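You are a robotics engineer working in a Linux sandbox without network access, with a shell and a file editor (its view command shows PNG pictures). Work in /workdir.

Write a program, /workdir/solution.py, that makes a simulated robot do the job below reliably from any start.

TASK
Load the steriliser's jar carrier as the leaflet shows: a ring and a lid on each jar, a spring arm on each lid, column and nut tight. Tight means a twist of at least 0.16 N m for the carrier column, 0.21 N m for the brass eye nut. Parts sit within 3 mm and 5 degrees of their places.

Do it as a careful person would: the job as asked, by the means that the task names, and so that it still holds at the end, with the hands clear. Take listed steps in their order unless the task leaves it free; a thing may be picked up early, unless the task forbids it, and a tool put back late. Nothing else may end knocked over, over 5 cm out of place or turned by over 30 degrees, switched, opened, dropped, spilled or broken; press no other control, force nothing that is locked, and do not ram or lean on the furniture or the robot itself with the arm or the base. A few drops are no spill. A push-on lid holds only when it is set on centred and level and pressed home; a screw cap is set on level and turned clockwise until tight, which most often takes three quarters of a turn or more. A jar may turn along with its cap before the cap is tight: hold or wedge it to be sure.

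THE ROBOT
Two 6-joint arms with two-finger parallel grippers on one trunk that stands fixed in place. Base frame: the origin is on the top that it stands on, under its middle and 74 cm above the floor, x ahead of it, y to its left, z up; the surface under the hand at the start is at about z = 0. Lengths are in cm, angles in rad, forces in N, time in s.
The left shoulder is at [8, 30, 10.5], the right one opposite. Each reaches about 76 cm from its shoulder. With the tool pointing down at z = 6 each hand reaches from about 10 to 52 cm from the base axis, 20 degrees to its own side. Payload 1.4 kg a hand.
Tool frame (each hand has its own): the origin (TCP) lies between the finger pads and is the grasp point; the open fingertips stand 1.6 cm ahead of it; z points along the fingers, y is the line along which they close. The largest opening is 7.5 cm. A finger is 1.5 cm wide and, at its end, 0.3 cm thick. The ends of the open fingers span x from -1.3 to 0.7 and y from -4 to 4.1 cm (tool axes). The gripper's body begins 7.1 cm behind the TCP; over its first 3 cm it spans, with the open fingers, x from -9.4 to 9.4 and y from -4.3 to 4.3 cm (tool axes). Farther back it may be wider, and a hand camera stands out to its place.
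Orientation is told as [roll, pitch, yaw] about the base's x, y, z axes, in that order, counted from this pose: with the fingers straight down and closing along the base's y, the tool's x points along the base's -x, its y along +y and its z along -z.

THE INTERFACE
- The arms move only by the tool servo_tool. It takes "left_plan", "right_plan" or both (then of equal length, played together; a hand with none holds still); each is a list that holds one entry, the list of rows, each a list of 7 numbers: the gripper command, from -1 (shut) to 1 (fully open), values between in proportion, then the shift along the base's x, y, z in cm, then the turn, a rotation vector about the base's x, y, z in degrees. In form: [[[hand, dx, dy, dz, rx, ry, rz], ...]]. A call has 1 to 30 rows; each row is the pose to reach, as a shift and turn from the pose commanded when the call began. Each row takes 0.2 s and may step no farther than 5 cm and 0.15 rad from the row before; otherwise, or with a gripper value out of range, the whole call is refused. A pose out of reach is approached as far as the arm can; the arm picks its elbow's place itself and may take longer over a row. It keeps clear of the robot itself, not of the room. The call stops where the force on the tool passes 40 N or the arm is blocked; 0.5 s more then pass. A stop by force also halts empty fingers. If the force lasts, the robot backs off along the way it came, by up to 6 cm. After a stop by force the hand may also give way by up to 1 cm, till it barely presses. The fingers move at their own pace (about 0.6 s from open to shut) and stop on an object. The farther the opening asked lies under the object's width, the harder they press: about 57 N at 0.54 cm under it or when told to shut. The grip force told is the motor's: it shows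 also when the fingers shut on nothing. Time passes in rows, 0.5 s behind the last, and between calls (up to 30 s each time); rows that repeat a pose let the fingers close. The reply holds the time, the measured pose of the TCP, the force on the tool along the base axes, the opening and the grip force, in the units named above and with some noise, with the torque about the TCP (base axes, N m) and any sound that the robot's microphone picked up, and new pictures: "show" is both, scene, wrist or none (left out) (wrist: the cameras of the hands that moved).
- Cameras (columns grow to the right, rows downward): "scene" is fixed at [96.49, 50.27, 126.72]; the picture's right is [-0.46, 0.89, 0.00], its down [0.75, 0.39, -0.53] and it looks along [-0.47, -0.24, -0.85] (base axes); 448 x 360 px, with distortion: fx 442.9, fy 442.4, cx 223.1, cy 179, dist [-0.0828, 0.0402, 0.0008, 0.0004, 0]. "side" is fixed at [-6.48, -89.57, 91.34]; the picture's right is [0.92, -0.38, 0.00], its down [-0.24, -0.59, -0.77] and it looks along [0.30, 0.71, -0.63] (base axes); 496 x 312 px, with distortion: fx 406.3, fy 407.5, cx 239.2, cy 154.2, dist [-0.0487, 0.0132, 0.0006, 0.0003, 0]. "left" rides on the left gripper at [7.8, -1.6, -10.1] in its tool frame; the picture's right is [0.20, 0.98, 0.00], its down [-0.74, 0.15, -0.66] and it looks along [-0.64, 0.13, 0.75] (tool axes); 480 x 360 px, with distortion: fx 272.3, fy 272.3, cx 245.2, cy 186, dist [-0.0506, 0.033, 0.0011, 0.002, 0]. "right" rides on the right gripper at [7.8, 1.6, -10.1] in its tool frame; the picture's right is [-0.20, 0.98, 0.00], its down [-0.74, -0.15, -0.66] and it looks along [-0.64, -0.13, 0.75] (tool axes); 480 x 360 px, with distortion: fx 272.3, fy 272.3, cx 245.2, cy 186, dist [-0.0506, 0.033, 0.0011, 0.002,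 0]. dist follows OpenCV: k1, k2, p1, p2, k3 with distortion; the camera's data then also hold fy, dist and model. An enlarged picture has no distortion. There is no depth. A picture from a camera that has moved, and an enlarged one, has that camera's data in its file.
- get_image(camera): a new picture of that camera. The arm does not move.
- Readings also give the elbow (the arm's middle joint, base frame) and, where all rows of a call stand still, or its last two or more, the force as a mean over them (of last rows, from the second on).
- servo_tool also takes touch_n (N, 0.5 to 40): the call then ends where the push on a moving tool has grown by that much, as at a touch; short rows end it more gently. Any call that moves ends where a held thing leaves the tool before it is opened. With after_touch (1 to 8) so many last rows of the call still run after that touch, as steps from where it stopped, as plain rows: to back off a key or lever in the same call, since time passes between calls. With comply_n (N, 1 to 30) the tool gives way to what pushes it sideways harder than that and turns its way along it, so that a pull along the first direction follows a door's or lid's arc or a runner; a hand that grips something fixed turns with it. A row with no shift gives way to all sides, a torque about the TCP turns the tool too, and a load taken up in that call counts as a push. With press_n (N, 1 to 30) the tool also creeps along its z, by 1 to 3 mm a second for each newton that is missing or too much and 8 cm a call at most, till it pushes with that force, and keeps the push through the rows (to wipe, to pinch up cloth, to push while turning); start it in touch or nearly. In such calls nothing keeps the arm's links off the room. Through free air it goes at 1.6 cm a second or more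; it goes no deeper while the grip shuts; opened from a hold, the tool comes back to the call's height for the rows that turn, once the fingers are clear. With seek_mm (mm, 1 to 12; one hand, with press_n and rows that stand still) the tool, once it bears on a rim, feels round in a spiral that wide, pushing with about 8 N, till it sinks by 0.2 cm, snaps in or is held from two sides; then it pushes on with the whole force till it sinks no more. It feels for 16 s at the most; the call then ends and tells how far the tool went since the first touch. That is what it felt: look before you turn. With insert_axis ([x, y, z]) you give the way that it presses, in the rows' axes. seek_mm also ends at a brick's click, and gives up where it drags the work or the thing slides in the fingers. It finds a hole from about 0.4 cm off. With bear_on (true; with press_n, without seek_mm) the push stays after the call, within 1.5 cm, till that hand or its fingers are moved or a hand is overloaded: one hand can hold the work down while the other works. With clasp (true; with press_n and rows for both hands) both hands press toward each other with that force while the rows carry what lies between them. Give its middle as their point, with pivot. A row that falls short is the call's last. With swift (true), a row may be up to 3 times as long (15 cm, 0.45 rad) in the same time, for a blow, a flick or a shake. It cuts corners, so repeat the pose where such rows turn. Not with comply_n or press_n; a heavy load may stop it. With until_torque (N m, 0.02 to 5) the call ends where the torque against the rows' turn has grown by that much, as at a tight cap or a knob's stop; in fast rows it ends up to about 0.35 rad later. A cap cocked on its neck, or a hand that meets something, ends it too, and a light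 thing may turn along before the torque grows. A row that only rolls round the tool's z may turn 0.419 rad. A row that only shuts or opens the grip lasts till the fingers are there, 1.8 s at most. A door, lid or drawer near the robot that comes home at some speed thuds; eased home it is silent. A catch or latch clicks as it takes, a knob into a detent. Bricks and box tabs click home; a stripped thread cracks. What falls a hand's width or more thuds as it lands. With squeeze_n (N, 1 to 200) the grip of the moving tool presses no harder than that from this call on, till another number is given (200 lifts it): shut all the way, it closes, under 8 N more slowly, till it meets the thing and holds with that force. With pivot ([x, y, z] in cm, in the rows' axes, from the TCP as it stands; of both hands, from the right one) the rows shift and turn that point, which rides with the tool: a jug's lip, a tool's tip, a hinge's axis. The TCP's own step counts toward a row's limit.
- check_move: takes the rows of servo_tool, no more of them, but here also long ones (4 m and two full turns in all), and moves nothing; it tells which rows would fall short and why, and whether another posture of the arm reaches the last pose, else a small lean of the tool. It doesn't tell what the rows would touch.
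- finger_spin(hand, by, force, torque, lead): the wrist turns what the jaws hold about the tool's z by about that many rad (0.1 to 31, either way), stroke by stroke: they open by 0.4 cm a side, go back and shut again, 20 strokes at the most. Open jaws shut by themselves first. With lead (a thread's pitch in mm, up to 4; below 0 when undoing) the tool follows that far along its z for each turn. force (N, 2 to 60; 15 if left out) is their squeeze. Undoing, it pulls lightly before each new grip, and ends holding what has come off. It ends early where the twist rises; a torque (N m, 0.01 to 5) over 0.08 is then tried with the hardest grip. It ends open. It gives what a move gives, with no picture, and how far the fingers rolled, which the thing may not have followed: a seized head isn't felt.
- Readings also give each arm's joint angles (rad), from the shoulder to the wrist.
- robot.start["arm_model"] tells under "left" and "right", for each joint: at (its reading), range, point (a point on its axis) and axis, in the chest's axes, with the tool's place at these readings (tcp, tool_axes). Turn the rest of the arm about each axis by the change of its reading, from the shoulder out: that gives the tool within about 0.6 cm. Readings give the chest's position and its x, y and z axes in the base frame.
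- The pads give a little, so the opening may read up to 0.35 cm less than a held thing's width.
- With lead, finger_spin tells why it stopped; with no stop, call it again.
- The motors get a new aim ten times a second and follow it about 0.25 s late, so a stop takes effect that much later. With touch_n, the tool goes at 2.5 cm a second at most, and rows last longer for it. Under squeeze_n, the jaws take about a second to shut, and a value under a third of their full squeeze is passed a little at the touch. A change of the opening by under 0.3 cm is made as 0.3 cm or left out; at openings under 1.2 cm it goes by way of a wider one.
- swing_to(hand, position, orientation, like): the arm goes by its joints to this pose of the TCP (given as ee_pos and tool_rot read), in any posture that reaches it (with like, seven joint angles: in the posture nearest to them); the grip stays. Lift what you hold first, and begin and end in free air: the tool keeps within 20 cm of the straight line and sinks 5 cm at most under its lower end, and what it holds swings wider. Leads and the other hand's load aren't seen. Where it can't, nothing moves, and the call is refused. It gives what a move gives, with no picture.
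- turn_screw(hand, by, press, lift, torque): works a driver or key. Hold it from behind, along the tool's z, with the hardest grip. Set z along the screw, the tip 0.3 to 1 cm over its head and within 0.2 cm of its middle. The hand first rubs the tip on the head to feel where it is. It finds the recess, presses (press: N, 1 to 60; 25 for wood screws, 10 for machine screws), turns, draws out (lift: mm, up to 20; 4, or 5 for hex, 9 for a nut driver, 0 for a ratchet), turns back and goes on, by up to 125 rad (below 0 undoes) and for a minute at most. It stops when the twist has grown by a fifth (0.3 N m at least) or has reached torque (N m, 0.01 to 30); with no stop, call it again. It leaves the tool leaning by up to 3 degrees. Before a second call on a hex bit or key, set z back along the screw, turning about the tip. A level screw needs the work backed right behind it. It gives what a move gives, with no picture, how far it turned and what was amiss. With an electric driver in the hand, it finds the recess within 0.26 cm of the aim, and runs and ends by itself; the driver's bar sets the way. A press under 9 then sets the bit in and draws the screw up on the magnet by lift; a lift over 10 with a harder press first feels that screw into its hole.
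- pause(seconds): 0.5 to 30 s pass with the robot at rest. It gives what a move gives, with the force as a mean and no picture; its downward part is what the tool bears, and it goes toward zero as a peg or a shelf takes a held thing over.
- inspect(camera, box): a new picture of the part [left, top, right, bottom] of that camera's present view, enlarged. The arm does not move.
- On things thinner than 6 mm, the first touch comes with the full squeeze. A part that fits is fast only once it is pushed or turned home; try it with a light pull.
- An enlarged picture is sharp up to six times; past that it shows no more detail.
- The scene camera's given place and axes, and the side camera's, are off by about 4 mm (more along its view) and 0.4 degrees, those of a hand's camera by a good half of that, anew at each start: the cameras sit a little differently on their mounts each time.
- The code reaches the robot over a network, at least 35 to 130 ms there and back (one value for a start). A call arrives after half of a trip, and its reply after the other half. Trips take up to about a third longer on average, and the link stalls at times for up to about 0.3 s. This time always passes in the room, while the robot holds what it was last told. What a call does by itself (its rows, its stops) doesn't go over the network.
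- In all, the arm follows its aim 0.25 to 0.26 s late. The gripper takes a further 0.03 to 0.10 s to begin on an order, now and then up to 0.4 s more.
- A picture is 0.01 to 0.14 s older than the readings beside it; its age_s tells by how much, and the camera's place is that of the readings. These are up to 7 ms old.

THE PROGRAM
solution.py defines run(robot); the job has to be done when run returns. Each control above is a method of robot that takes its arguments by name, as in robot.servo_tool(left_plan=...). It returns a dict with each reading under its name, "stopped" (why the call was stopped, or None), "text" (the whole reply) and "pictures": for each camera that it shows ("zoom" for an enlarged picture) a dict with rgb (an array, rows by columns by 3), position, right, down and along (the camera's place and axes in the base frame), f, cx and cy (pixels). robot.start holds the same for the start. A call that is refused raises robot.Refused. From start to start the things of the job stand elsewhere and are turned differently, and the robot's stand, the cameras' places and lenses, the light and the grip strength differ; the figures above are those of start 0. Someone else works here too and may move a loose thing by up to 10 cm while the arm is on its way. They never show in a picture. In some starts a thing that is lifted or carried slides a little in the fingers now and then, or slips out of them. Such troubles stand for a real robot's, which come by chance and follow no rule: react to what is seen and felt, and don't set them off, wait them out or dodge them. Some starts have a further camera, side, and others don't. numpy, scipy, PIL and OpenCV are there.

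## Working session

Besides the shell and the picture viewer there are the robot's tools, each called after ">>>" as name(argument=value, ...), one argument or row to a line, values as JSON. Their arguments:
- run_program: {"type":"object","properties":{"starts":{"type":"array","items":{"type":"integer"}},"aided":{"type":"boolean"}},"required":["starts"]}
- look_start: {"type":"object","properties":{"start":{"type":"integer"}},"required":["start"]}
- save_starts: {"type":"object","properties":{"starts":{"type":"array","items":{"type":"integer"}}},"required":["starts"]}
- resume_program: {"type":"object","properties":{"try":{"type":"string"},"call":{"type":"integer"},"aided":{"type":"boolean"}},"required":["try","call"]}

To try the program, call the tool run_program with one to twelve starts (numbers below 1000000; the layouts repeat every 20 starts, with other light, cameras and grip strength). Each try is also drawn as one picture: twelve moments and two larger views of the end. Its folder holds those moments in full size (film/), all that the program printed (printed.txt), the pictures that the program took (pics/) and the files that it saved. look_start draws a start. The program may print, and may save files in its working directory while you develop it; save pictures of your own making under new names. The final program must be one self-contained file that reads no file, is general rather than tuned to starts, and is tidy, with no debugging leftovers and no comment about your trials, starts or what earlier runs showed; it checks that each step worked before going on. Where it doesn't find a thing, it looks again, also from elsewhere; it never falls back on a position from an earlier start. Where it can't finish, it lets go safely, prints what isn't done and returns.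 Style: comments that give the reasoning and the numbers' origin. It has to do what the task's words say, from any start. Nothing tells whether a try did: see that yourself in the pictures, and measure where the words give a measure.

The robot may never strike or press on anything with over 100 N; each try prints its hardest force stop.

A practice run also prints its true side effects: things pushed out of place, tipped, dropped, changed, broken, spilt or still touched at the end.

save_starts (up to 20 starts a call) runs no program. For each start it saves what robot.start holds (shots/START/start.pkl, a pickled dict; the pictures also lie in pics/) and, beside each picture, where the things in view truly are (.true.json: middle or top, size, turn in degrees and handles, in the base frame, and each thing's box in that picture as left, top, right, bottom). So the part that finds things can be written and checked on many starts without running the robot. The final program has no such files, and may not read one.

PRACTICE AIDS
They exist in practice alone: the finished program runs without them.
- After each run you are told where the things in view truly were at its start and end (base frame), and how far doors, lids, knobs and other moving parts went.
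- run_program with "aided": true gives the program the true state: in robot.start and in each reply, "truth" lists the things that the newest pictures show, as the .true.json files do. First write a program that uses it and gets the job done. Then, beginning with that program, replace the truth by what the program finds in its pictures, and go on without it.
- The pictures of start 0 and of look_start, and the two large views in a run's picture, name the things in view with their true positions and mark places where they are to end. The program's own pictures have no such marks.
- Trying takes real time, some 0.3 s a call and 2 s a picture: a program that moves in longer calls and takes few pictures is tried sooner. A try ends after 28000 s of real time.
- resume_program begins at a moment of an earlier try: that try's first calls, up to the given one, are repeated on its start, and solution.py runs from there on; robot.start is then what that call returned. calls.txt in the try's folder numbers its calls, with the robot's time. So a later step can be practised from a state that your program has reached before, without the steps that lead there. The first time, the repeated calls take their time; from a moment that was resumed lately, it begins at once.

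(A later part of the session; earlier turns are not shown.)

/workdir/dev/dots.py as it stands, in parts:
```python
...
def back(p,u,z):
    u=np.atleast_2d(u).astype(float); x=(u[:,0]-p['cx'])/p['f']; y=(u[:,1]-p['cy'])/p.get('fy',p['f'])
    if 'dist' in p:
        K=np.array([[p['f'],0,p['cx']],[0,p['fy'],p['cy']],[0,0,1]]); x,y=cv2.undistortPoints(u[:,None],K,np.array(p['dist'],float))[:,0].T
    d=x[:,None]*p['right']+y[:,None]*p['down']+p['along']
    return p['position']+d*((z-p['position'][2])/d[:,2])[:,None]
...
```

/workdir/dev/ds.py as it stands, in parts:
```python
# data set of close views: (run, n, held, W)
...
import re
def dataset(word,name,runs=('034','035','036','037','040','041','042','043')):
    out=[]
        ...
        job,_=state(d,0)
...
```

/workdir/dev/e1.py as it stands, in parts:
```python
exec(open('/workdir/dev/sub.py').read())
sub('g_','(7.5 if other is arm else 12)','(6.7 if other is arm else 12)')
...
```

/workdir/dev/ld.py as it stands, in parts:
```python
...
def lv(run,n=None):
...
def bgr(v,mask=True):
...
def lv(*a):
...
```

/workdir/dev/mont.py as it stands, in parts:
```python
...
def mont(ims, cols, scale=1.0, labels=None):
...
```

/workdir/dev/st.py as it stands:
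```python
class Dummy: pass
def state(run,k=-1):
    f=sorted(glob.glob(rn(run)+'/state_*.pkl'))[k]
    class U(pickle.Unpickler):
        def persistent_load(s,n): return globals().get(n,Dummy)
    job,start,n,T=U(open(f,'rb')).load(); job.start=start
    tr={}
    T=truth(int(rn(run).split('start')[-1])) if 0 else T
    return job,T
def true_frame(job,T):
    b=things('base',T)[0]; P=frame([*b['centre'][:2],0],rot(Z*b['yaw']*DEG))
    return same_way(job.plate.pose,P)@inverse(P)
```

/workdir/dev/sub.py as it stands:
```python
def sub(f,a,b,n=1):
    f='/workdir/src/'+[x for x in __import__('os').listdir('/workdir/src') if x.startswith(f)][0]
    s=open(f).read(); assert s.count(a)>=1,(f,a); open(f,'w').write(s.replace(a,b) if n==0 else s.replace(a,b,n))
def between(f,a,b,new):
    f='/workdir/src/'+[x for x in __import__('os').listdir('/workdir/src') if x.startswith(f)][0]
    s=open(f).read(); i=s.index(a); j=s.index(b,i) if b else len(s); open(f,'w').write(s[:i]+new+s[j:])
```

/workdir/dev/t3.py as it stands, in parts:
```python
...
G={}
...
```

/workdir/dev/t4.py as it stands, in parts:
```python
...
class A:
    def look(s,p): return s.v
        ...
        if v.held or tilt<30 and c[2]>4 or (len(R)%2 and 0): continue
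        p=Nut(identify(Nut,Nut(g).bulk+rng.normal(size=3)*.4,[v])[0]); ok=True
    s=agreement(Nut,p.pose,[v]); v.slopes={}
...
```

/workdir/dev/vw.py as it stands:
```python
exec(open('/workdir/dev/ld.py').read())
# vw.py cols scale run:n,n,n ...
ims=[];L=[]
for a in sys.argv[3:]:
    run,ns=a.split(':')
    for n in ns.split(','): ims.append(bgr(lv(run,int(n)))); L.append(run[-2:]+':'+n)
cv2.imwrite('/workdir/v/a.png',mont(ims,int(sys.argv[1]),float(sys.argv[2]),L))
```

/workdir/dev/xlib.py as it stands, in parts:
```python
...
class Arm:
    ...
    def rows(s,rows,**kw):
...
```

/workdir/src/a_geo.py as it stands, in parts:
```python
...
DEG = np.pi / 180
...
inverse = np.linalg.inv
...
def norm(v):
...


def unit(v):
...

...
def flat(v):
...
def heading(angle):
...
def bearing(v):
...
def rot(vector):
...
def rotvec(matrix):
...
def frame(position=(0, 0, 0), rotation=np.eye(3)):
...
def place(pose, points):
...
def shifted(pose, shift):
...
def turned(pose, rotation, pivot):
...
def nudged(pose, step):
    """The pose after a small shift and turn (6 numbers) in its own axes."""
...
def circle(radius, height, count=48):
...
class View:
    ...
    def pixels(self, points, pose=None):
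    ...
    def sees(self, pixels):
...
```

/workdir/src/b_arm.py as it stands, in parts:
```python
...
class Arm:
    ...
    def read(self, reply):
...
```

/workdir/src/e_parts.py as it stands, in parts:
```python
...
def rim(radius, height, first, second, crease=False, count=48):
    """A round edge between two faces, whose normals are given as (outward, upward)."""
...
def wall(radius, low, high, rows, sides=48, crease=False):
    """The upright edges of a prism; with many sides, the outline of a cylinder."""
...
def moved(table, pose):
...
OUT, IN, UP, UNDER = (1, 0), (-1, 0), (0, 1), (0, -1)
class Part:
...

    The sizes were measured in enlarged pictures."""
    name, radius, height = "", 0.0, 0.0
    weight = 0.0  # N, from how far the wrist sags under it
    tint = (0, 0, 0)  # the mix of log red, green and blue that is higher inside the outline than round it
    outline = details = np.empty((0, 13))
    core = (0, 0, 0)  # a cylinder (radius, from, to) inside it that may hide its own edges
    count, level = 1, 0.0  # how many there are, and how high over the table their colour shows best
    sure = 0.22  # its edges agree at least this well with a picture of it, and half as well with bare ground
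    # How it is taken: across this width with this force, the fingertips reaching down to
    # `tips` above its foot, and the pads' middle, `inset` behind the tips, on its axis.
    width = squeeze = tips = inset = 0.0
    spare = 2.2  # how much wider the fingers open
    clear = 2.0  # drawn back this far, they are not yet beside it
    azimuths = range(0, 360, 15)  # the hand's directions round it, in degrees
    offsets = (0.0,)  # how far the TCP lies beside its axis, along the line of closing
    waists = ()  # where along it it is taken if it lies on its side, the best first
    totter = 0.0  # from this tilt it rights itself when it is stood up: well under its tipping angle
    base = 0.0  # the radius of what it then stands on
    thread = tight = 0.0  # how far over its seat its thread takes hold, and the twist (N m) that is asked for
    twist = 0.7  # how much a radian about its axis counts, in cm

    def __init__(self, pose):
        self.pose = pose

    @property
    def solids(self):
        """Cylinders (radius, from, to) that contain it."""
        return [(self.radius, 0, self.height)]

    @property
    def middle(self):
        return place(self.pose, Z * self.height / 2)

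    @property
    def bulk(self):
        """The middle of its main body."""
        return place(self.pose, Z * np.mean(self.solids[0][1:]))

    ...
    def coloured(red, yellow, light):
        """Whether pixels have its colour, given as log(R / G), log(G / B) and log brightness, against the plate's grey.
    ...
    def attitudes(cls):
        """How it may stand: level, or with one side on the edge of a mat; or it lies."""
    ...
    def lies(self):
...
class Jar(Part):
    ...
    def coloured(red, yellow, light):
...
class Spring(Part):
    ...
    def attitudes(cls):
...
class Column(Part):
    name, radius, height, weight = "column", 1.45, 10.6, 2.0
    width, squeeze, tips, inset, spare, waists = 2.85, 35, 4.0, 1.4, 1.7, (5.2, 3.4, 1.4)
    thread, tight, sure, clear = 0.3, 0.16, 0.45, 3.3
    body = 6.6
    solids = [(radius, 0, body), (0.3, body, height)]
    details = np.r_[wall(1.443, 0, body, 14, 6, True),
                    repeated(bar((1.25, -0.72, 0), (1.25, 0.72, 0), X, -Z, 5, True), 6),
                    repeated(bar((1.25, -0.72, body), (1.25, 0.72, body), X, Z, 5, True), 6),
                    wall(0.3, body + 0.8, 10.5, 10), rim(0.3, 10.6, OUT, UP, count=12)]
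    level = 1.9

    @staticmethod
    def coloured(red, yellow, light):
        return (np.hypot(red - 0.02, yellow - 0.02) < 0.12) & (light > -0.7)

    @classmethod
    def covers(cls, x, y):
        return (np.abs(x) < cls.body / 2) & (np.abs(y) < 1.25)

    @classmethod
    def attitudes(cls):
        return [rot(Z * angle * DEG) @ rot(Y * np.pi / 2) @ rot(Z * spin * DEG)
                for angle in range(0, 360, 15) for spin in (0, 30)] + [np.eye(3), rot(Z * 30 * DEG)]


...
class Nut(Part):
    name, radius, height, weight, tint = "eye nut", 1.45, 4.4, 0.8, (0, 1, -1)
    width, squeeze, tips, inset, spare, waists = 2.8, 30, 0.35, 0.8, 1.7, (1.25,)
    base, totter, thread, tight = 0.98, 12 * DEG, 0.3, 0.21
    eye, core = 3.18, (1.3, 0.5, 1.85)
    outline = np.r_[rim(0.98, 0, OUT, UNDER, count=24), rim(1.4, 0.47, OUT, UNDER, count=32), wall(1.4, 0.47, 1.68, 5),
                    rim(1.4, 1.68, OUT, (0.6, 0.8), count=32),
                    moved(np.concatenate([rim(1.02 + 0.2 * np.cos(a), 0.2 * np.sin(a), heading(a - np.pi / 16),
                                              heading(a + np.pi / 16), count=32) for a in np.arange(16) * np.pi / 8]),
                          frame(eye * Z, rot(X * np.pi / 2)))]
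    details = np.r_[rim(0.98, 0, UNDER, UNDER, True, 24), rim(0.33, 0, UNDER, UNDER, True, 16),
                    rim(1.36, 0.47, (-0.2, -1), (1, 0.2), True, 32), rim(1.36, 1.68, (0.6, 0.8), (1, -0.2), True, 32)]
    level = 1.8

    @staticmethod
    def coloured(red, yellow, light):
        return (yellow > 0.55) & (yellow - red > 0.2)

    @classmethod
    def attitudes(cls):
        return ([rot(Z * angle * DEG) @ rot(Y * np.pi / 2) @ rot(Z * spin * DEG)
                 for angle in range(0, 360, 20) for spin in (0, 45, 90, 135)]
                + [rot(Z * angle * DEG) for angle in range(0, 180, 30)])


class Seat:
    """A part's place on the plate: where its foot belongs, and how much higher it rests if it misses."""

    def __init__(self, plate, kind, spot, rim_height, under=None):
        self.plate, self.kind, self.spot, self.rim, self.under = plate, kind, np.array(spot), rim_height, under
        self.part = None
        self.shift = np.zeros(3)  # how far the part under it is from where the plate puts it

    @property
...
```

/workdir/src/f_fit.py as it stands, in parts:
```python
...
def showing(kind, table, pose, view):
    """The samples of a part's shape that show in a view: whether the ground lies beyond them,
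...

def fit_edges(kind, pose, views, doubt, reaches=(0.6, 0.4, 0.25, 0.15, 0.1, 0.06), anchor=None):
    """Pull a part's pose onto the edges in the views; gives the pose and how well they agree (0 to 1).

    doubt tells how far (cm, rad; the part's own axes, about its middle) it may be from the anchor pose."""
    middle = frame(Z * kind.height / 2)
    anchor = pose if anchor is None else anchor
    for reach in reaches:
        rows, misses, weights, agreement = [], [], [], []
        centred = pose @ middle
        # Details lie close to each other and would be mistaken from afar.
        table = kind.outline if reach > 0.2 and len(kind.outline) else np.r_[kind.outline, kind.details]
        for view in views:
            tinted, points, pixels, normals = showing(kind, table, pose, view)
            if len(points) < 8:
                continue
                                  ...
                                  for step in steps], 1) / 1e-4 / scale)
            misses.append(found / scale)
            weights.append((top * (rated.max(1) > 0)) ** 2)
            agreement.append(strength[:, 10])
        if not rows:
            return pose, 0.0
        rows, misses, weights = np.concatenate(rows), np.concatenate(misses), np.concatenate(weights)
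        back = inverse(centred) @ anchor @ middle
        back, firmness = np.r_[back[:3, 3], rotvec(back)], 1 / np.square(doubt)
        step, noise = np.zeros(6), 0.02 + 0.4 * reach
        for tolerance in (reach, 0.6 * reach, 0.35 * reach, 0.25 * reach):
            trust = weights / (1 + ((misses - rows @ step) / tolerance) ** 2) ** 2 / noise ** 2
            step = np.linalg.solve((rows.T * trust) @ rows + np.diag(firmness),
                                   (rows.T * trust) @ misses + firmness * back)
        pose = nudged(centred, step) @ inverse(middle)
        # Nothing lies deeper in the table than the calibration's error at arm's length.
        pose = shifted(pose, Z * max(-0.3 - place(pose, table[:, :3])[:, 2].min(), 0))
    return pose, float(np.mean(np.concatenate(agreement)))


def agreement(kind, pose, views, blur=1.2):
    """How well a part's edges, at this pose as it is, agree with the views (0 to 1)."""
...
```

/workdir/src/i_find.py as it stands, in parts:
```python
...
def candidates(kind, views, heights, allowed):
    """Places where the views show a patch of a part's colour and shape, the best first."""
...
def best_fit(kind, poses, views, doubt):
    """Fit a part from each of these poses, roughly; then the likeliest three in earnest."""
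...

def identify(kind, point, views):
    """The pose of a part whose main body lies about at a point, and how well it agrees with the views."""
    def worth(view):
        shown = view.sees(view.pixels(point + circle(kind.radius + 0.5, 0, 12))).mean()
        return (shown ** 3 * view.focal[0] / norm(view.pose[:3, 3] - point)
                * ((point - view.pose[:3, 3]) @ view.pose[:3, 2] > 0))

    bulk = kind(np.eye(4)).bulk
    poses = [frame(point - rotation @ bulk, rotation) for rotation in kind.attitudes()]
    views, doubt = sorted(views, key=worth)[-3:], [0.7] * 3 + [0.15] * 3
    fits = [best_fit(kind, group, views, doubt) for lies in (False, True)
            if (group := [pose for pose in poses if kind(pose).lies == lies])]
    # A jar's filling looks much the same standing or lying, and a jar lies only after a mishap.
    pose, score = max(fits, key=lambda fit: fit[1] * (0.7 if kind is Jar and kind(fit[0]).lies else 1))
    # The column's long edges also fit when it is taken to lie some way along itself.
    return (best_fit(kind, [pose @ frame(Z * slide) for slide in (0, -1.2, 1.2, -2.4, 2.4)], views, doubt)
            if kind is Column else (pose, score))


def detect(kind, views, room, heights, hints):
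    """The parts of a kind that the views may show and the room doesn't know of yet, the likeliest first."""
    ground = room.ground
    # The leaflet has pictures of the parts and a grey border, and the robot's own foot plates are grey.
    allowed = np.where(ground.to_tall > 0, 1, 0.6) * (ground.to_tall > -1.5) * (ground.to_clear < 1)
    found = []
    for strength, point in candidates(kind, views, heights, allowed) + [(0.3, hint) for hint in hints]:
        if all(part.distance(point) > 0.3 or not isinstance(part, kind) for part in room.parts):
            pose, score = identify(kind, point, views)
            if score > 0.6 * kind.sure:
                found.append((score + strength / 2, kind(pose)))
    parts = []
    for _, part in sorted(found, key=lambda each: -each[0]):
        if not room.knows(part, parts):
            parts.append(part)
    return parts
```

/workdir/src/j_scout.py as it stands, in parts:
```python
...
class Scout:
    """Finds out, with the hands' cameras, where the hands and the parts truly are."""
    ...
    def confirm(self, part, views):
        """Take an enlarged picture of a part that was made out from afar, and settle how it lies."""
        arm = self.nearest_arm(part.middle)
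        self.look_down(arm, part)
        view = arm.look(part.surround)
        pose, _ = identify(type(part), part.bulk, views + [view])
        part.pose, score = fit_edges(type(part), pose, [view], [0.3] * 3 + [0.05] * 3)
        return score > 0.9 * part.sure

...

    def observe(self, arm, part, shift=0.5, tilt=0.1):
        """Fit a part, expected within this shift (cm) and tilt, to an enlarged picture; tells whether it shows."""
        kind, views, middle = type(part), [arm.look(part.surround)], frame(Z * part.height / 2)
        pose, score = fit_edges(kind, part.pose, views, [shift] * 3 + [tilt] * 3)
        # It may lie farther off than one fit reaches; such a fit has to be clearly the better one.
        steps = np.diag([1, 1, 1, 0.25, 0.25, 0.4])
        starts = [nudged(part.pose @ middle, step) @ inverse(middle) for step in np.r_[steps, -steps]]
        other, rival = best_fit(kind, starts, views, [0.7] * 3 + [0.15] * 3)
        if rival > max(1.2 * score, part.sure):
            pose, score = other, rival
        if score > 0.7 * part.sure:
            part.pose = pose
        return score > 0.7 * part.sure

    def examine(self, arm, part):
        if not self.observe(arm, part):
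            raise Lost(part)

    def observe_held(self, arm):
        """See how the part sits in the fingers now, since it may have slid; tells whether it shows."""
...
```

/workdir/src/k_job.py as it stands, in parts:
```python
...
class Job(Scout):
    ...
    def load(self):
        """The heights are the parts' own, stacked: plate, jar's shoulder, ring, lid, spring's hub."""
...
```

View /workdir/v/a.png

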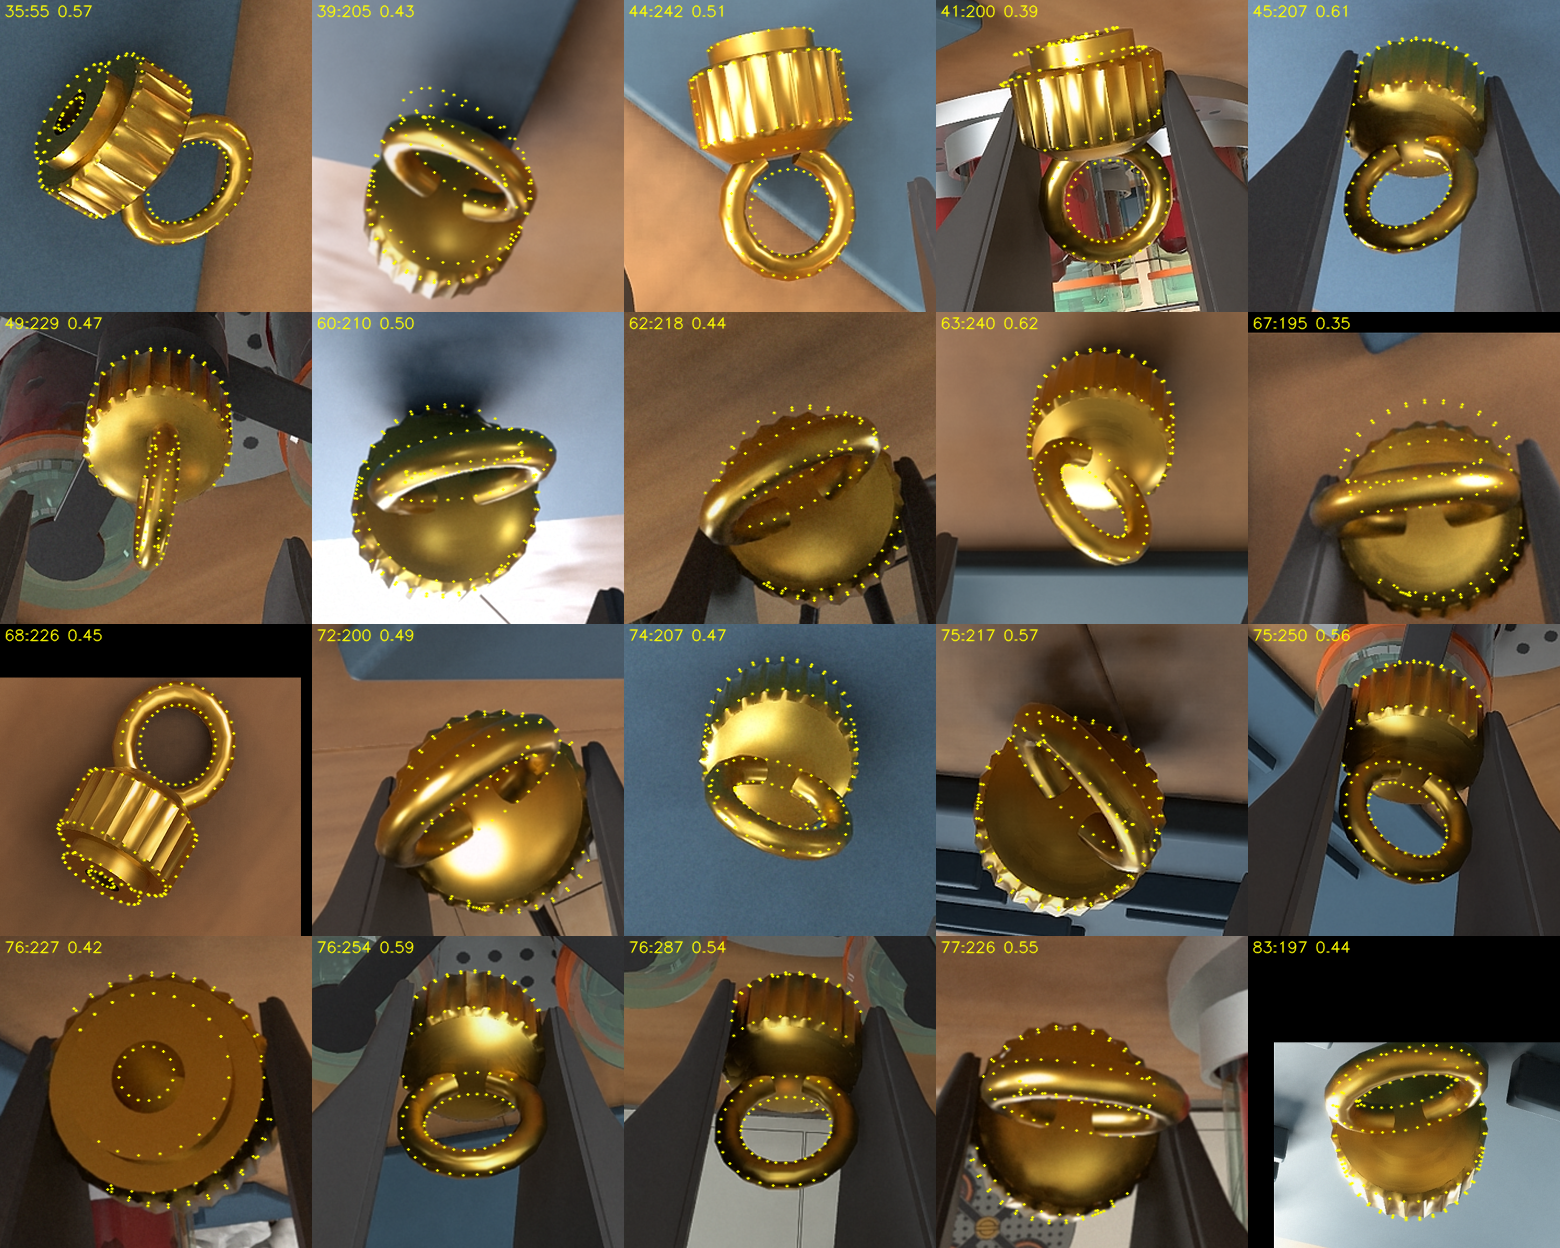

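```bash
cd /workdir; cat > /tmp/e.py <<'E'
exec(open('/workdir/dev/sub.py').read())
between('e_','    eye, core = 3.18','    level = 1.8\n\n    @staticmethod\n    def coloured(red, yellow, light):\n        return (yellow > 0.55)','''    core, sure, slope = (1.3, 0.5, 1.85), 0.38, 0.04
    eye = moved(np.concatenate([rim(1.08 + 0.24 * np.cos(a), 0.24 * np.sin(a), heading(a - np.pi / 16),
                                    heading(a + np.pi / 16), count=32) for a in np.arange(16) * np.pi / 8]),
                frame(3.12 * Z, rot(X * np.pi / 2)))
    outline = np.r_[rim(0.96, 0, OUT, UNDER, count=24), rim(1.4, 0.49, OUT, UNDER, count=32), wall(1.4, 0.49, 1.7, 5),
                    rim(1.4, 1.7, OUT, (0.6, 0.8), count=32), eye]
    details = np.r_[rim(0.96, 0, UNDER, UNDER, True, 24), rim(0.43, 0, UNDER, UNDER, True, 16),
                    rim(1.4, 0.49, UNDER, OUT, True, 32), rim(1.4, 1.7, (0.6, 0.8), OUT, True, 32)]
''')
between('e_','''        return ([rot(Z * angle * DEG) @ rot(Y * np.pi / 2) @ rot(Z * spin * DEG)
                 for angle in range(0, 360, 20)''','class Seat','''        """It lies on its knurl, or has tipped 25 degrees farther onto its eye, or it stands."""
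        return ([rot(Z * angle * DEG) @ rot(Y * tilt * DEG) @ rot(Z * spin * DEG) for angle in range(0, 360, 20)
                 for tilt, spin in ((90, 0), (90, 45), (90, 90), (90, 135), (115, 90))]
                + [rot(Z * angle * DEG) for angle in range(0, 180, 30)])


''')
sub('e_','''    sure = 0.22 ''','''    slope = 0.15  # how far (rad) it may rest off the tilts that attitudes() lists, as on the edge of a mat
    sure = 0.22 ''')
sub('e_','''    @property
    def axis(self):''','''    @property
    def bottom(self):
        return place(self.pose, np.r_[self.outline, self.details][:, :3])[:, 2].min()

    @property
    def axis(self):''')
sub('e_','''    solids = [(radius, 0, body), (0.3, body, height)]
''','''    solids, core = [(radius, 0, body), (0.3, body, height)], (1.2, 0.05, body - 0.05)
''')
sub('f_','''    doubt tells how far (cm, rad; the part's own axes, about its middle) it may be from the anchor pose."""
    middle = frame(Z * kind.height / 2)
    anchor = pose if anchor is None else anchor
''','''    doubt tells how far it may be from the first pose: cm along and rad about x, y and z, through
    its middle. For a turn about its own axis the last of these holds, however it lies."""
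    middle, anchor = frame(Z * kind.height / 2), pose
    axes = np.kron(np.eye(2), pose[:3, :3])
    firmness = axes.T / np.square(doubt) @ axes
    firmness[5, :] = firmness[:, 5] = np.eye(6)[5] / doubt[5] ** 2
''')
sub('f_',', anchor=None):','):')
sub('f_','back, firmness = np.r_[back[:3, 3], rotvec(back)], 1 / np.square(doubt)','back = np.r_[back[:3, 3], rotvec(back)]')
sub('f_','''np.diag(firmness),
                                   (rows.T * trust) @ misses + firmness * back)''','firmness, (rows.T * trust) @ misses + firmness @ back)')
sub('f_','max(-0.3 - place(pose, table[:, :3])[:, 2].min(), 0))','max(-0.3 - kind(pose).bottom, 0))')
between('i_','def identify(','def detect(','''def identify(guess, views):
    """The pose of a part whose main body is about where a guess has it, and how well it agrees with the views."""
    kind, point = type(guess), guess.bulk

    def worth(view):
        shown = view.sees(view.pixels(point + circle(kind.radius + 0.5, 0, 12))).mean()
        return (shown ** 3 * view.focal[0] / norm(view.pose[:3, 3] - point)
                * ((point - view.pose[:3, 3]) @ view.pose[:3, 2] > 0))

    # However it is turned, it rests on the same ground.
    parts = [kind(frame(rotation=rotation)) for rotation in kind.attitudes()]
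    groups = [[shifted(part.pose, flat(point - part.bulk) + Z * (guess.bottom - part.bottom))
               for part in parts if part.lies == lies] for lies in (False, True)]
    if kind is Column:  # standing, it shows as a streak that begins at its foot
        groups[0] += [shifted(pose, offset) for pose in groups[0] for offset in circle(1.6, 0, 6)]
    views, doubt = sorted(views, key=worth)[-3:], [0.7] * 3 + [kind.slope] * 2 + [0.15]
    fits = [best_fit(kind, group, views, doubt) for group in groups if group]
    # A jar's filling looks much the same standing or lying, and a jar lies only after a mishap.
    pose, score = max(fits, key=lambda fit: fit[1] * (0.7 if kind is Jar and kind(fit[0]).lies else 1))
    # The column's long edges also fit when it is taken to lie some way along itself.
    return (best_fit(kind, [pose @ frame(Z * slide) for slide in (0, -1.2, 1.2, -2.4, 2.4)], views, doubt)
            if kind is Column else (pose, score))


''')
sub('i_','''            pose, score = identify(kind, point, views)''','''            pose, score = identify(kind(shifted(usual.pose, point - usual.bulk)), views)''')
sub('i_','''    found = []
    for strength''','''    found, usual = [], kind(frame(rotation=kind.attitudes()[0]))
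    for strength''')
sub('j_','identify(type(part), part.bulk, views + [view])','identify(part, views + [view])')
between('j_','    def observe(self','    def examine(','''    def observe(self, arm, part, shift=0.5, tilt=0.1):
        """Fit a part, expected within this shift (cm) and tilt, to an enlarged picture; tells whether it shows."""
        kind, views, held = type(part), [arm.look(part.surround)], part is arm.held
        # A lying part is often seen end-on, which tells less of its height and slope than is known already.
        freedom = np.array([1, 1, 0.35, 0.2, 0.2, 1] if part.lies and not held else [1] * 6)
        pose, score = fit_edges(kind, part.pose, views, np.repeat([shift, tilt], 3) * freedom)
        # It may lie farther off than one fit reaches, and slides by up to 2 cm in the fingers.
        # Such a fit has to be clearly the better one.
        steps = np.r_[np.diag([1, 1, 1, 0.25, 0.25, 0.3]) * freedom, [np.r_[0, 0, 0, 0.5 * part.axis]]]
        starts = [shifted(turned(part.pose, rot(step[3:]), part.middle), step[:3]) for step in np.r_[steps, -steps]]
        starts += [shifted(part.pose, -2 * Z)] * held
        other, rival = best_fit(kind, starts, views, np.repeat([0.7, 0.15], 3) * freedom)
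        if rival > max(1.2 * score, part.sure):
            pose, score = other, rival
        if score > 0.7 * part.sure:
            part.pose = pose
        return score > 0.7 * part.sure

''')
E
python3 /tmp/e.py; sed -i 's/p=Nut(identify(Nut,Nut(g).bulk+rng.normal(size=3)\*.4,\[v\])\[0\])/p=Nut(identify(Nut(shifted(g,rng.normal(size=3)*.4)),[v])[0])/' dev/t4.py;  ulimit -v 3000000;  timeout 300 python3 dev/t3.py; (timeout 400 python3 dev/t4.py track > /tmp/o1 &  timeout 400 python3 dev/t4.py glob > /tmp/o2; wait); cat /tmp/o1 /tmp/o2 | sed 's/np.float64//g'
```

```text
stand False 73 ok 1.00 score [0.48 0.52 0.6 ] pos [0.16 0.24 0.39] tilt [0.7 1.8 6.1] axis [0.6 1.7 5.9]
stand True 103 ok 1.00 score [0.41 0.51 0.58] pos [0.15 0.38 0.6 ] tilt [0.8 2.2 4.8] axis [1.4 2.9 6. ]
side False 64 ok 0.98 score [0.   0.52 0.6 ] pos [0.24 0.49 0.61] tilt [0.8 2.7 4.6] axis [1.  2.8 4.7]
side True 13 ok 1.00 score [0.49 0.51 0.6 ] pos [0.22 0.47 0.52] tilt [0.9 2.2 2.8] axis [1.7 2.6 3.8]
end False 36 ok 1.00 score [0.35 0.43 0.53] pos [0.27 0.43 0.83] tilt [0.5 1.8 2.5] axis [0.9 2.  6.7]
end True 17 ok 1.00 score [0.41 0.49 0.57] pos [0.23 0.6  0.67] tilt [0.6 4.  6.2] axis [1.1 5.  6.8]
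[('040:68:215', 0.45, (0.8), 3)]
stand False 57 ok 1.00 score [0.42 0.5  0.6 ] pos [0.18 0.28 0.74] tilt [0.6 1.2 2.6] axis [0.4 1.1 2.7]
side False 64 ok 1.00 score [0.   0.46 0.6 ] pos [0.24 0.57 1.44] tilt [ 0.4  1.5 90. ] axis [ 0.6  5.7 99.9]
end False 36 ok 1.00 score [0.29 0.35 0.5 ] pos [0.35 0.94 1.78] tilt [ 0.7  2.3 27.5] axis [  2.5  22.2 176.8]
[('035:38:196', 0.29, (0.9), 27), ('035:38:204', 0.42, (0.7), 1), ('035:39:205', 0.51, (1.0), 0), ('037:41:57', 0.59, (1.1), 1), ('037:46:57', 0.22, (1.4), 89), ('037:47:57', 0.34, (1.4), 26), ('037:62:214', 0.38, (0.6), 25), ('037:62:217', 0.36, (1.8), 0), ('040:66:199', 0.53, (0.9), 0), ('040:67:193', 0.34, (1.0), 1), ('040:68:215', 0.41, (1.0), 0), ('040:68:226', 0.44, (1.2), 27), ('040:68:237', 0.0, (0.5), 90), ('040:76:228', 0.3, (0.8), 0)]
```

```bash
cd /workdir; cat dev/b9.py dev/b10.py; grep -n "" runs/040_start82/log.txt | grep -v "  edge" | sed -n '/FILL 1 /,$p' | head -40 | cut -c1-170
```

```text
exec(open('/workdir/dev/ld.py').read()); exec(open('/workdir/dev/st.py').read())
import time
def check(run):
    job,T=state(run,0); V=[v for v in lvs(run)[20:48]]; n0=int([l for l in open(rn(run)+'/log.txt') if 'SURVEY' in l][0].split()[1][1:])
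    vs=[v for v in V if v.n>n0 and v.focal[0]<300][:20]; W=job.W
    T=[]
    for l in open(rn(run)+'/../../dev/none','a+'): pass
    import json
    T=json.load(open(glob.glob('/workdir/shots/%d/**/*scene.true.json'%(int(run[-2:])%20),recursive=True)[0])); T=T if isinstance(T,list) else T['things']
    t0=time.time(); room=Room((job.left,job.right)); room.ground=map_ground(vs,job.plate,np.array([job.left.foot,job.right.foot])); room.parts=[job.plate]; room.unknown=0
    out=run[4:]
    for k in KINDS:
        ps=detect(k,vs,room,[k.level],[]); out+=' %s'%k.__name__[:3]
        cs=[place(W,np.array(t['centre'])) for t in T if kind_of(t['name']) is k]
        for i,p in enumerate(ps):
            d=min(norm(p.middle-c) for c in cs); out+=(' |' if i==k.count else '')+(' %.0f'%(10*d) if d<5 else ' X')
    print(out,'%.0fs'%(time.time()-t0),flush=True)
for run in sys.argv[1:]: check(run)
exec(open('/workdir/dev/ld.py').read()); exec(open('/workdir/dev/st.py').read())
import re
KN={k.name:k for k in KINDS}
def check(run):
    V={v.n:v for v in lvs(run)[20:60]}; L=open(rn(run)+'/log.txt').read().split('FILL 1 ')[0].split('\n'); n0=int([l for l in L if 'SURVEY' in l][0].split()[1][1:])
    vs=[v for v in V.values() if v.n>n0 and v.focal[0]<300][:20]; out=[]; rng=np.random.default_rng(0)
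    for l in L:
        m=re.search(r'v(\d+) +confirm ([a-z ]+?) (True|False) [\d.]+ \[([^\]]*)\].*err \[([^\]]*)\]',l)
        if not m or int(m.group(1)) not in V: continue
        k=KN[m.group(2)]; v=V[int(m.group(1))]; c=np.array(m.group(4).split(),float); e=np.array(m.group(5).split(),float)
        if k is not Column: continue
        for true in (1,0):
            if true and norm(e)>2: continue
            p=c if true or norm(e)>2 else c+heading(rng.uniform(0,7))*rng.uniform(3,4.5)
            pose,s=identify(k,p,vs+[v]); s2=fit_edges(k,pose,[v],[.3]*3+[.05]*3)[1]
            out.append((k.name,norm(k(pose).middle-c+e)<1.6,s,s2))
    pickle.dump(out,open('/tmp/sc_%s.pkl'%run,'wb'))
for run in sys.argv[1:]: check(run)
21:#174 v79 FILL 1 column t=314.7
22:#174 v79  take left column [23.96 38.17  2.17] lean 90 tool z [ 0.14 -0.06 -0.99]
23:#178 v80    see column  True 0.70 moved [-0.    0.01 -0.06] 0.4deg tilt 81.8 err [-0.14  0.08 -0.19] true tilt 81
25:#181 v81    see column  True 0.68 moved [ 0.04 -0.01  0.07] 0.4deg tilt 81.5 err [-0.1   0.07 -0.12] true tilt 81
28:#185 v81     shut w 2.77 gf 34.3 miss [ 0.02 -0.02 -0.07] F [0.7 0.3 0. ] [ 0.  -0.4 -0.3] dt 1.8
29:#187 v82    see column held True 0.68 moved [-0.01  0.1   0.04] 0.4deg tilt 81.0 err [-0.1   0.17 -0.03] true tilt 81
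30:#187 v82   took True w 2.77 [-0.05 -0.1  -0.08]
31:#187 v82  set down column
32:#190 v83    see column held True 0.65 moved [-0.04  0.1   0.03] 0.3deg tilt 89.4 err [-0.32  0.08  0.03] true tilt 90
34:#197 v84    see column  True 0.72 moved [-0.02 -0.14 -0.06] 1.8deg tilt 91.9 err [-0.19  0.09  0.08] true tilt 92
35:#197 v84  take left column [11.03 54.82  1.38] lean 50 tool z [ 0.66  0.09 -0.74]
36:#200 v85    see column  True 0.56 moved [-0.13 -0.01 -0.06] 0.9deg tilt 92.8 err [-0.32  0.09  0.01] true tilt 92
37:#202 v86    see column  True 0.58 moved [0.   0.01 0.03] 0.6deg tilt 92.2 err [-0.32  0.09  0.04] true tilt 92
40:#206 v86     shut w 2.83 gf 31.2 miss [ 0.02  0.05 -0.01] F [-0.7 -0.8 -0.1] [-0.8 -0.4  0.2] dt 1.8
41:#208 v87    see column held True 0.60 moved [ 0.    0.18 -0.03] 0.9deg tilt 92.4 err [-0.27  0.13  0.06] true tilt 92
42:#208 v87   took True w 2.83 [0.   0.1  0.01]
43:#208 v87  set down column
44:#211 v88    see column held True 0.42 moved [ 0.38  0.16 -0.45] 15.6deg tilt 15.9 err [ 0.1   0.15 -0.23] true tilt 1
46:#218 v89    see column  False 0.06 moved [0. 0. 0.] 0.0deg tilt 0.0 err [1.58 0.67 0.  ] true tilt 0
47:#218 v89 !! set_down Lost the column is not where it was
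48:#218 v89 SEARCH column [11.  55.   5.3]
49:#232 v95   confirm column False 0.09 [23.71 24.62  2.61] moved 6.5 tilt 90.1 err [ 14.29 -29.7   -2.69] true tilt 0
50:#235 v96   confirm column False 0.23 [-11.86  75.11   2.57] moved 0.4 tilt 72.0 err [-21.28  20.78  -2.73] true tilt 0
51:#237 v97   confirm column False 0.27 [27.48 67.59  2.14] moved 0.3 tilt 79.1 err [18.06 13.26 -3.16] true tilt 0
52:#239 v98   confirm column False 0.30 [30.59 18.9   1.78] moved 2.5 tilt 88.1 err [ 21.17 -35.43  -3.52] true tilt 0
53:#241 v99   confirm column False 0.25 [35.65 71.29  2.63] moved 2.4 tilt 83.6 err [26.22 16.96 -2.67] true tilt 0
54:#243 v100   confirm column False 0.23 [25.77 71.53  1.53] moved 0.6 tilt 85.9 err [16.35 17.2  -3.77] true tilt 0
55:#245 v101   confirm column False 0.27 [-6.72 78.21  1.4 ] moved 1.7 tilt 93.5 err [-16.15  23.88  -3.9 ] true tilt 0
56:#245 v101 SURVEY
57:#290 v122   confirm column False 0.33 [ -6.19 -19.74   2.56] moved 2.5 tilt 88.1 err [-15.61 -74.07  -2.74] true tilt 0
58:#294 v123   confirm column False 0.19 [25.21 71.06  1.28] moved 1.3 tilt 89.7 err [15.79 16.73 -4.02] true tilt 0
59:#296 v124   confirm column False 0.19 [30.13 65.85  1.5 ] moved 1.0 tilt 85.9 err [20.71 11.52 -3.8 ] true tilt 0
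60:#298 v125   confirm column False 0.25 [37.82 26.25  2.02] moved 4.5 tilt 89.6 err [ 28.4  -28.07  -3.28] true tilt 0
61:#300 v126   confirm column True 0.46 [53.34  6.46  1.02] moved 6.0 tilt 92.2 err [ 43.92 -47.87  -4.28] true tilt 0
62:#300 v126  take right column [53.34  6.46  1.02] lean 45 tool z [-0.01  0.73 -0.68]
63:#305 v127    see column  False 0.13 moved [0. 0. 0.] 0.0deg tilt 92.2 err [ 43.92 -47.87  -4.28] true tilt 0
64:#305 v127 !! take Lost the column is not where it was
65:#305 v127 SEARCH column [53.34  6.46  1.02]
66:#321 v133   confirm column False 0.30 [52.47 35.1   2.39] moved 0.4 tilt 85.2 err [ 43.05 -19.23  -2.91] true tilt 0
67:#323 v134   confirm column True 0.34 [52.77  8.8   1.41] moved 0.3 tilt 90.9 err [ 43.35 -45.53  -3.89] true tilt 0
```

```bash
cd /workdir; cat > dev/t6.py <<'E'
# offline search of the standing column in 040_start82 (views 90-94), and the later survey
exec(open('/workdir/dev/ld.py').read()); exec(open('/workdir/dev/st.py').read())
import time
run='040_start82'; job,T=state(run,0); room=job.room; col=[p for p in room.parts if isinstance(p,Column)][0]; room.parts.remove(col)
for ns in (range(90,95),range(102,122)):
    vs=[lv(run,n) for n in ns]; t0=time.time()
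    print([(round(s,2),p) for s,p in candidates(Column,vs,[1.9],np.ones(room.ground.to_mat.shape))])
    for hints in([],[np.array([11,55,1.9])]):
        ps=detect(Column,vs,room,[1.9],hints); print([(p.middle,round(between(p.axis,Z)/DEG)) for p in ps[:3]],time.time()-t0)
E
ulimit -v 3000000; (timeout 500 python3 dev/t6.py > /tmp/o1 2>&1 & timeout 500 python3 dev/b9.py 040_start66 040_start68 040_start70 040_start72 040_start73 040_start74 040_start76 040_start77 037_start46 037_start47 037_start49 > /tmp/o2 2>&1; wait); cat /tmp/o1 /tmp/o2 | sed 's/np.float[0-9]*//g; s/array//g'; python3 dev/vw.py 5 0.6 040_start82:88,89,90,91,92,93,94,126,134,127
```

```text
[((0.69), ([-10. ,  75. ,   1.9])), ((0.68), ([30. , 67. ,  1.9])), ((0.67), ([ 6.5, 38. ,  1.9])), ((0.64), ([24. , 74. ,  1.9])), ((0.63), ([27.5, 20.5,  1.9])), ((0.61), ([38. , 73.5,  1.9])), ((0.56), ([26.5, 83. ,  1.9])), ((0.55), ([30.5, 18.5,  1.9]))]
[(([27.46, 20.69,  2.53]), 97), (([-11.72,  75.27,   2.26]), 75), (([30.62, 20.05,  6.14]), 2)] 7.164777994155884
[(([27.46, 20.69,  2.53]), 97), (([ 9.16, 54.43,  5.21]), 0), (([-11.72,  75.27,   2.26]), 75)] 15.01264762878418
[((0.82), ([ 0.5, -3.5,  1.9])), ((0.75), ([ -6.5, -11.5,   1.9])), ((0.75), ([-4. ,  2.5,  1.9])), ((0.7), ([ 6. , 20. ,  1.9])), ((0.69), ([ 4.5, 38. ,  1.9])), ((0.65), ([-7. , 29.5,  1.9])), ((0.63), ([23.5, 73.5,  1.9])), ((0.62), ([29.5, 67. ,  1.9]))]
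[(([ -6.11, -17.27,   2.54]), 88), (([24.37, 71.99,  1.38]), 104), (([-4.31, 11.76,  2.49]), 90)] 9.446088552474976
[(([ -6.11, -17.27,   2.54]), 88), (([24.37, 71.99,  1.38]), 104), (([-4.31, 11.76,  2.49]), 90)] 19.907708168029785
start66 Rin 3 4 8 3 Lid 3 3 5 3 | 34 26 31 Nut 15 | 24 Jar 5 3 3 7 Spr 3 | 37 43 44 X X Col 4 | X X X X X X 22s
start68 Rin 5 2 3 2 Lid 4 10 4 4 | 39 32 27 40 X Nut 12 Jar 5 4 9 4 Spr 2 | 46 46 33 38 X Col 2 | X X X X X X X 22s
start70 Rin 2 2 3 2 Lid 3 2 5 2 | 30 38 32 Nut 2 Jar 1 3 5 4 Spr 3 | 49 X 33 33 47 X Col 6 | X X X X X X 22s
start72 Rin 3 1 8 9 Lid 9 3 2 3 | 29 41 35 35 35 Nut 21 Jar 3 4 9 3 Spr 4 | 44 31 44 X 39 X X Col 4 | X X X X X X 21s
start73 Rin 1 1 4 2 Lid 4 2 4 1 | 34 26 42 Nut 1 Jar 3 3 4 6 Spr 4 | 34 X 38 31 43 X Col 3 | X X X X X X X 20s
start74 Rin 3 6 6 7 | 38 46 Lid 11 5 4 7 Nut 3 Jar 6 3 4 4 Spr 1 | X 29 36 38 34 X X Col 1 | X X X X X X 21s
start76 Rin 2 2 1 3 | 45 43 Lid 6 3 4 2 | 37 29 34 Nut 9 Jar 4 3 6 4 Spr 2 | 41 40 X 34 45 X Col 3 | X X X X X X X 23s
start77 Rin 5 4 3 4 Lid 7 10 3 4 | 21 X 35 37 Nut 2 Jar 5 12 2 5 Spr 2 | 36 25 32 X 34 Col 3 | X X X X X X X 24s
start46 Rin 4 1 4 5 | 48 Lid 9 3 4 2 | 33 33 29 Nut 2 Jar 5 3 2 11 Spr 7 | X X 45 X 37 X Col 3 | X X X X X X X 24s
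start47 Rin 3 5 4 5 Lid 4 4 4 6 | 28 37 Nut 10 Jar 7 4 9 5 Spr 1 | 49 42 40 46 X X X Col 4 | X X X X X X 24s
start49 Rin 2 2 3 2 | 44 Lid 6 2 2 2 | 32 39 29 34 Nut 3 Jar 6 3 5 4 Spr 4 | 47 28 40 31 Col 3 | X X X X X X X 24s
```

View /workdir/v/a.png

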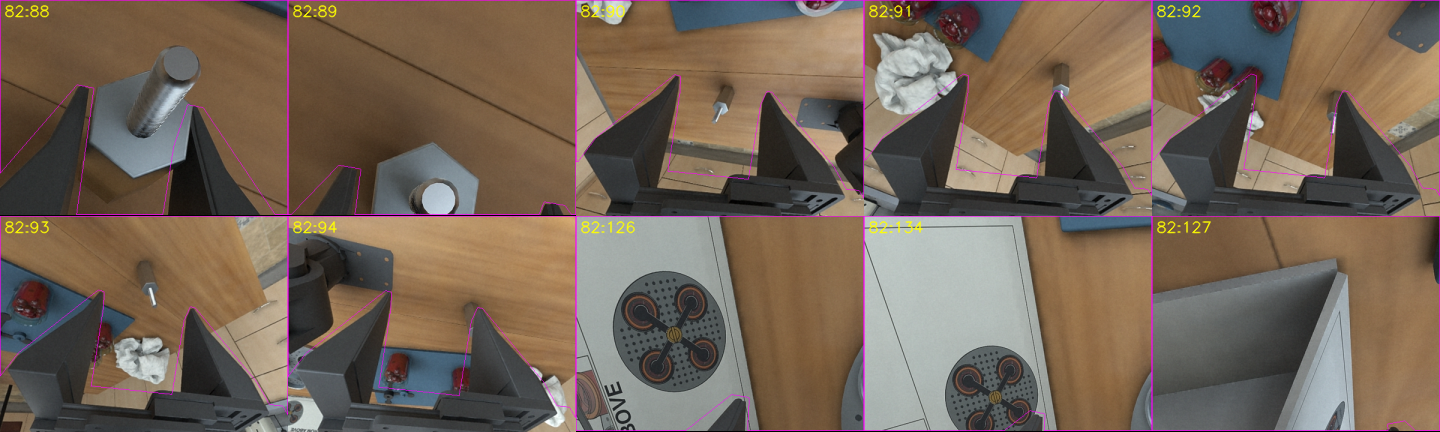

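```bash
cd /workdir; cat > dev/t7.py <<'E'
exec(open('/workdir/dev/ds.py').read())
D=dataset('column','column'); D=[v for v in D if not v.confirm or 'True' in v.line]
if not os.path.exists('/workdir/dev/colG.pkl'):
  G={}
  for v in D:
    t=v.t[0]; c=v.c[0]; tilt=t.get('tilt',0); best=[]
    for sp in range(0,360,6):
        R=rot(Y*tilt*DEG)@rot(Z*sp*DEG); R=v.W[:3,:3]@rot(Z*(t['yaw']*DEG-bearing(R[:,0])))@R
        best.append(frame(c-R@(Z*5.3),R))
    best=sorted(best,key=lambda p:-fit_edges(Column,p,[v],[.2]*3+[.015,.015,.03],(.4,.2))[1])[:6]
    G[v.name]=max([fit_edges(Column,p,[v],[.2]*3+[.015,.015,.03]) for p in best],key=lambda f:f[1]); v.slopes={}
  pickle.dump(G,open('/workdir/dev/colG.pkl','wb'))
G=pickle.load(open('/workdir/dev/colG.pkl','rb'))
class A:
    def look(s,p): return s.v
rng=np.random.default_rng(1); a=A(); sc=Scout.__new__(Scout); R=[]; slide=float(sys.argv[1])
for v in D:
    t=v.t[0]; c=v.c[0]; tilt=t.get('tilt',0); g=G[v.name][0]; a.v=v
    if norm(Column(g).middle-c)>0.7 or G[v.name][1]<.3 or slide and not v.held: continue
    g=shifted(g,(c-Column(g).middle)*0.5)
    sight=unit(c-v.pose[:3,3]); cls=('stand' if tilt<30 else 'lie')+('end' if abs(sight@g[:3,2])>0.9 else 'side')
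    mid=frame(5.3*Z); p=Column(shifted(nudged(g@mid,rng.normal(size=6)*[.1,.1,.12,.02,.02,.1])@inverse(mid),Z*slide*rng.uniform(.4,1)))
    if v.held:
        a.held=p; a.pose=v.tool; a.hold=inverse(v.tool)@p.pose; sc.observe=lambda *k,**kw:Scout.observe(sc,*k,**kw); ok=Scout.observe_held(sc,a)
    else: a.held=None; ok=Scout.observe(sc,a,p)
    s=agreement(Column,p.pose,[v]); v.slopes={}
    R.append((cls,v.held,ok,s,norm(p.middle-c),abs(between(p.axis,Z)/DEG-tilt),between(p.axis,g[:3,2])/DEG,v.name,G[v.name][1]))
for cls in sorted({x[0] for x in R}):
  for held in(False,True):
    r=np.array([x[2:7] for x in R if x[0]==cls and x[1]==held],float)
    if len(r): print(cls,held,len(r),'ok %.2f'%r[:,0].mean(),'score',np.percentile(r[:,1],[0,10,50]),'pos',np.percentile(r[:,2],[50,90,100]),'tilt',np.percentile(r[:,3],[50,90,100]).round(1),'axis',np.percentile(r[:,4],[50,90,100]).round(1))
print([(x[7],round(x[3],2),round(x[8],2),round(x[4],1),round(x[5])) for x in R if x[4]>0.7 or x[5]>5])
E
ulimit -v 3000000; timeout 400 python3 dev/t7.py 0 | sed 's/np.float64//g'; timeout 170 python3 dev/t7.py 2.2 | sed 's/np.float64//g'
```

```text
lieend False 13 ok 1.00 score [0.54 0.56 0.63] pos [0.33 0.36 0.59] tilt [0.2 0.6 1.1] axis [0.1 0.6 0.6]
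lieend True 8 ok 1.00 score [0.5  0.5  0.57] pos [0.24 0.39 0.44] tilt [0.4 0.7 1. ] axis [0.6 1.4 1.8]
lieside False 191 ok 0.97 score [0.07 0.53 0.76] pos [0.19 0.4  0.92] tilt [0.6 1.8 2.7] axis [0.7 1.8 3.4]
lieside True 28 ok 1.00 score [0.56 0.61 0.7 ] pos [0.23 0.37 0.47] tilt [0.7 1.6 3.3] axis [0.5 1.7 5.8]
standend False 27 ok 1.00 score [0.43 0.48 0.55] pos [0.33 0.45 0.51] tilt [0.6 1.2 1.6] axis [0.4 0.8 1.6]
standend True 12 ok 1.00 score [0.46 0.48 0.54] pos [0.33 0.63 0.64] tilt [ 0.9 16.1 16.7] axis [ 1.7 16.6 17.5]
standside False 103 ok 1.00 score [0.45 0.51 0.59] pos [0.25 0.4  0.47] tilt [0.5 1.3 3.2] axis [0.3 1.2 3.2]
standside True 88 ok 1.00 score [0.42 0.51 0.61] pos [0.2  0.36 0.42] tilt [0.6 1.2 1.8] axis [0.5 1.3 3. ]
[('034:37:47', 0.54, 0.37, (0.9), 1), ('034:37:61', 0.49, 0.58, (0.6), 16), ('035:44:66', 0.47, 0.56, (0.6), 16), ('037:62:90', 0.59, 0.53, (0.2), 15), ('037:63:77', 0.58, 0.45, (0.6), 17), ('040:77:47', 0.48, 0.32, (0.8), 1), ('040:82:88', 0.54, 0.5, (0.2), 13)]
lieend True 8 ok 0.88 score [0.12 0.37 0.55] pos [0.88 2.23 2.66] tilt [0.4 2.5 2.8] axis [1.5 3.3 3.6]
lieside True 28 ok 1.00 score [0.6  0.64 0.69] pos [0.25 0.53 0.99] tilt [0.8 2.5 9.6] axis [0.8 3.  9.8]
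standend True 12 ok 1.00 score [0.49 0.51 0.55] pos [0.36 2.25 2.85] tilt [ 0.4 10.7 11.6] axis [ 0.3 11.9 12.8]
standside True 88 ok 0.99 score [0.14 0.53 0.61] pos [0.28 0.43 2.09] tilt [0.6 1.3 2.9] axis [0.6 1.9 3.6]
[('034:34:68', 0.53, 0.57, (1.9), 3), ('034:37:67', 0.14, 0.57, (2.1), 2), ('037:49:66', 0.52, 0.45, (2.5), 8), ('037:51:67', 0.47, 0.57, (0.9), 1), ('037:63:77', 0.51, 0.45, (2.8), 12), ('040:67:65', 0.12, 0.36, (1.2), 0), ('040:68:84', 0.66, 0.76, (1.0), 10), ('040:68:93', 0.49, 0.64, (1.4), 0), ('040:72:65', 0.53, 0.62, (0.7), 1), ('040:74:68', 0.48, 0.51, (2.0), 2), ('040:82:87', 0.63, 0.63, (2.7), 2), ('040:82:88', 0.58, 0.5, (0.3), 11)]
```

```bash
cd /workdir; cat > dev/t8.py <<'E'
exec(open('/workdir/dev/ds.py').read())
D={v.name:v for v in dataset('column','column')}; G=pickle.load(open('/workdir/dev/colG.pkl','rb'))
class A:
    def look(s,p): return s.v
a=A(); sc=Scout.__new__(Scout); ims=[];im2=[];L=[]
for n in '034:37:61 035:44:66 037:62:90 037:63:77 040:82:88'.split():
    v=a.v=D[n]; g=G[n][0]; p=a.held=Column(g); Scout.observe(sc,a,p,.2,.07)
    def dr(pose):
        im=bgr(v,0)
        for q in showing(Column,Column.details,pose,v)[2]: cv2.circle(im,tuple((16*q).round().astype(int)),24,(0,255,255),-1,cv2.LINE_AA,4)
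        return im
    ims.append(dr(g)); im2.append(dr(p.pose)); L.append(n)
cv2.imwrite('/workdir/v/a.png',mont(ims+im2,5,.75,L+L))
E
python3 dev/t8.py
```

```text
(no output)
```

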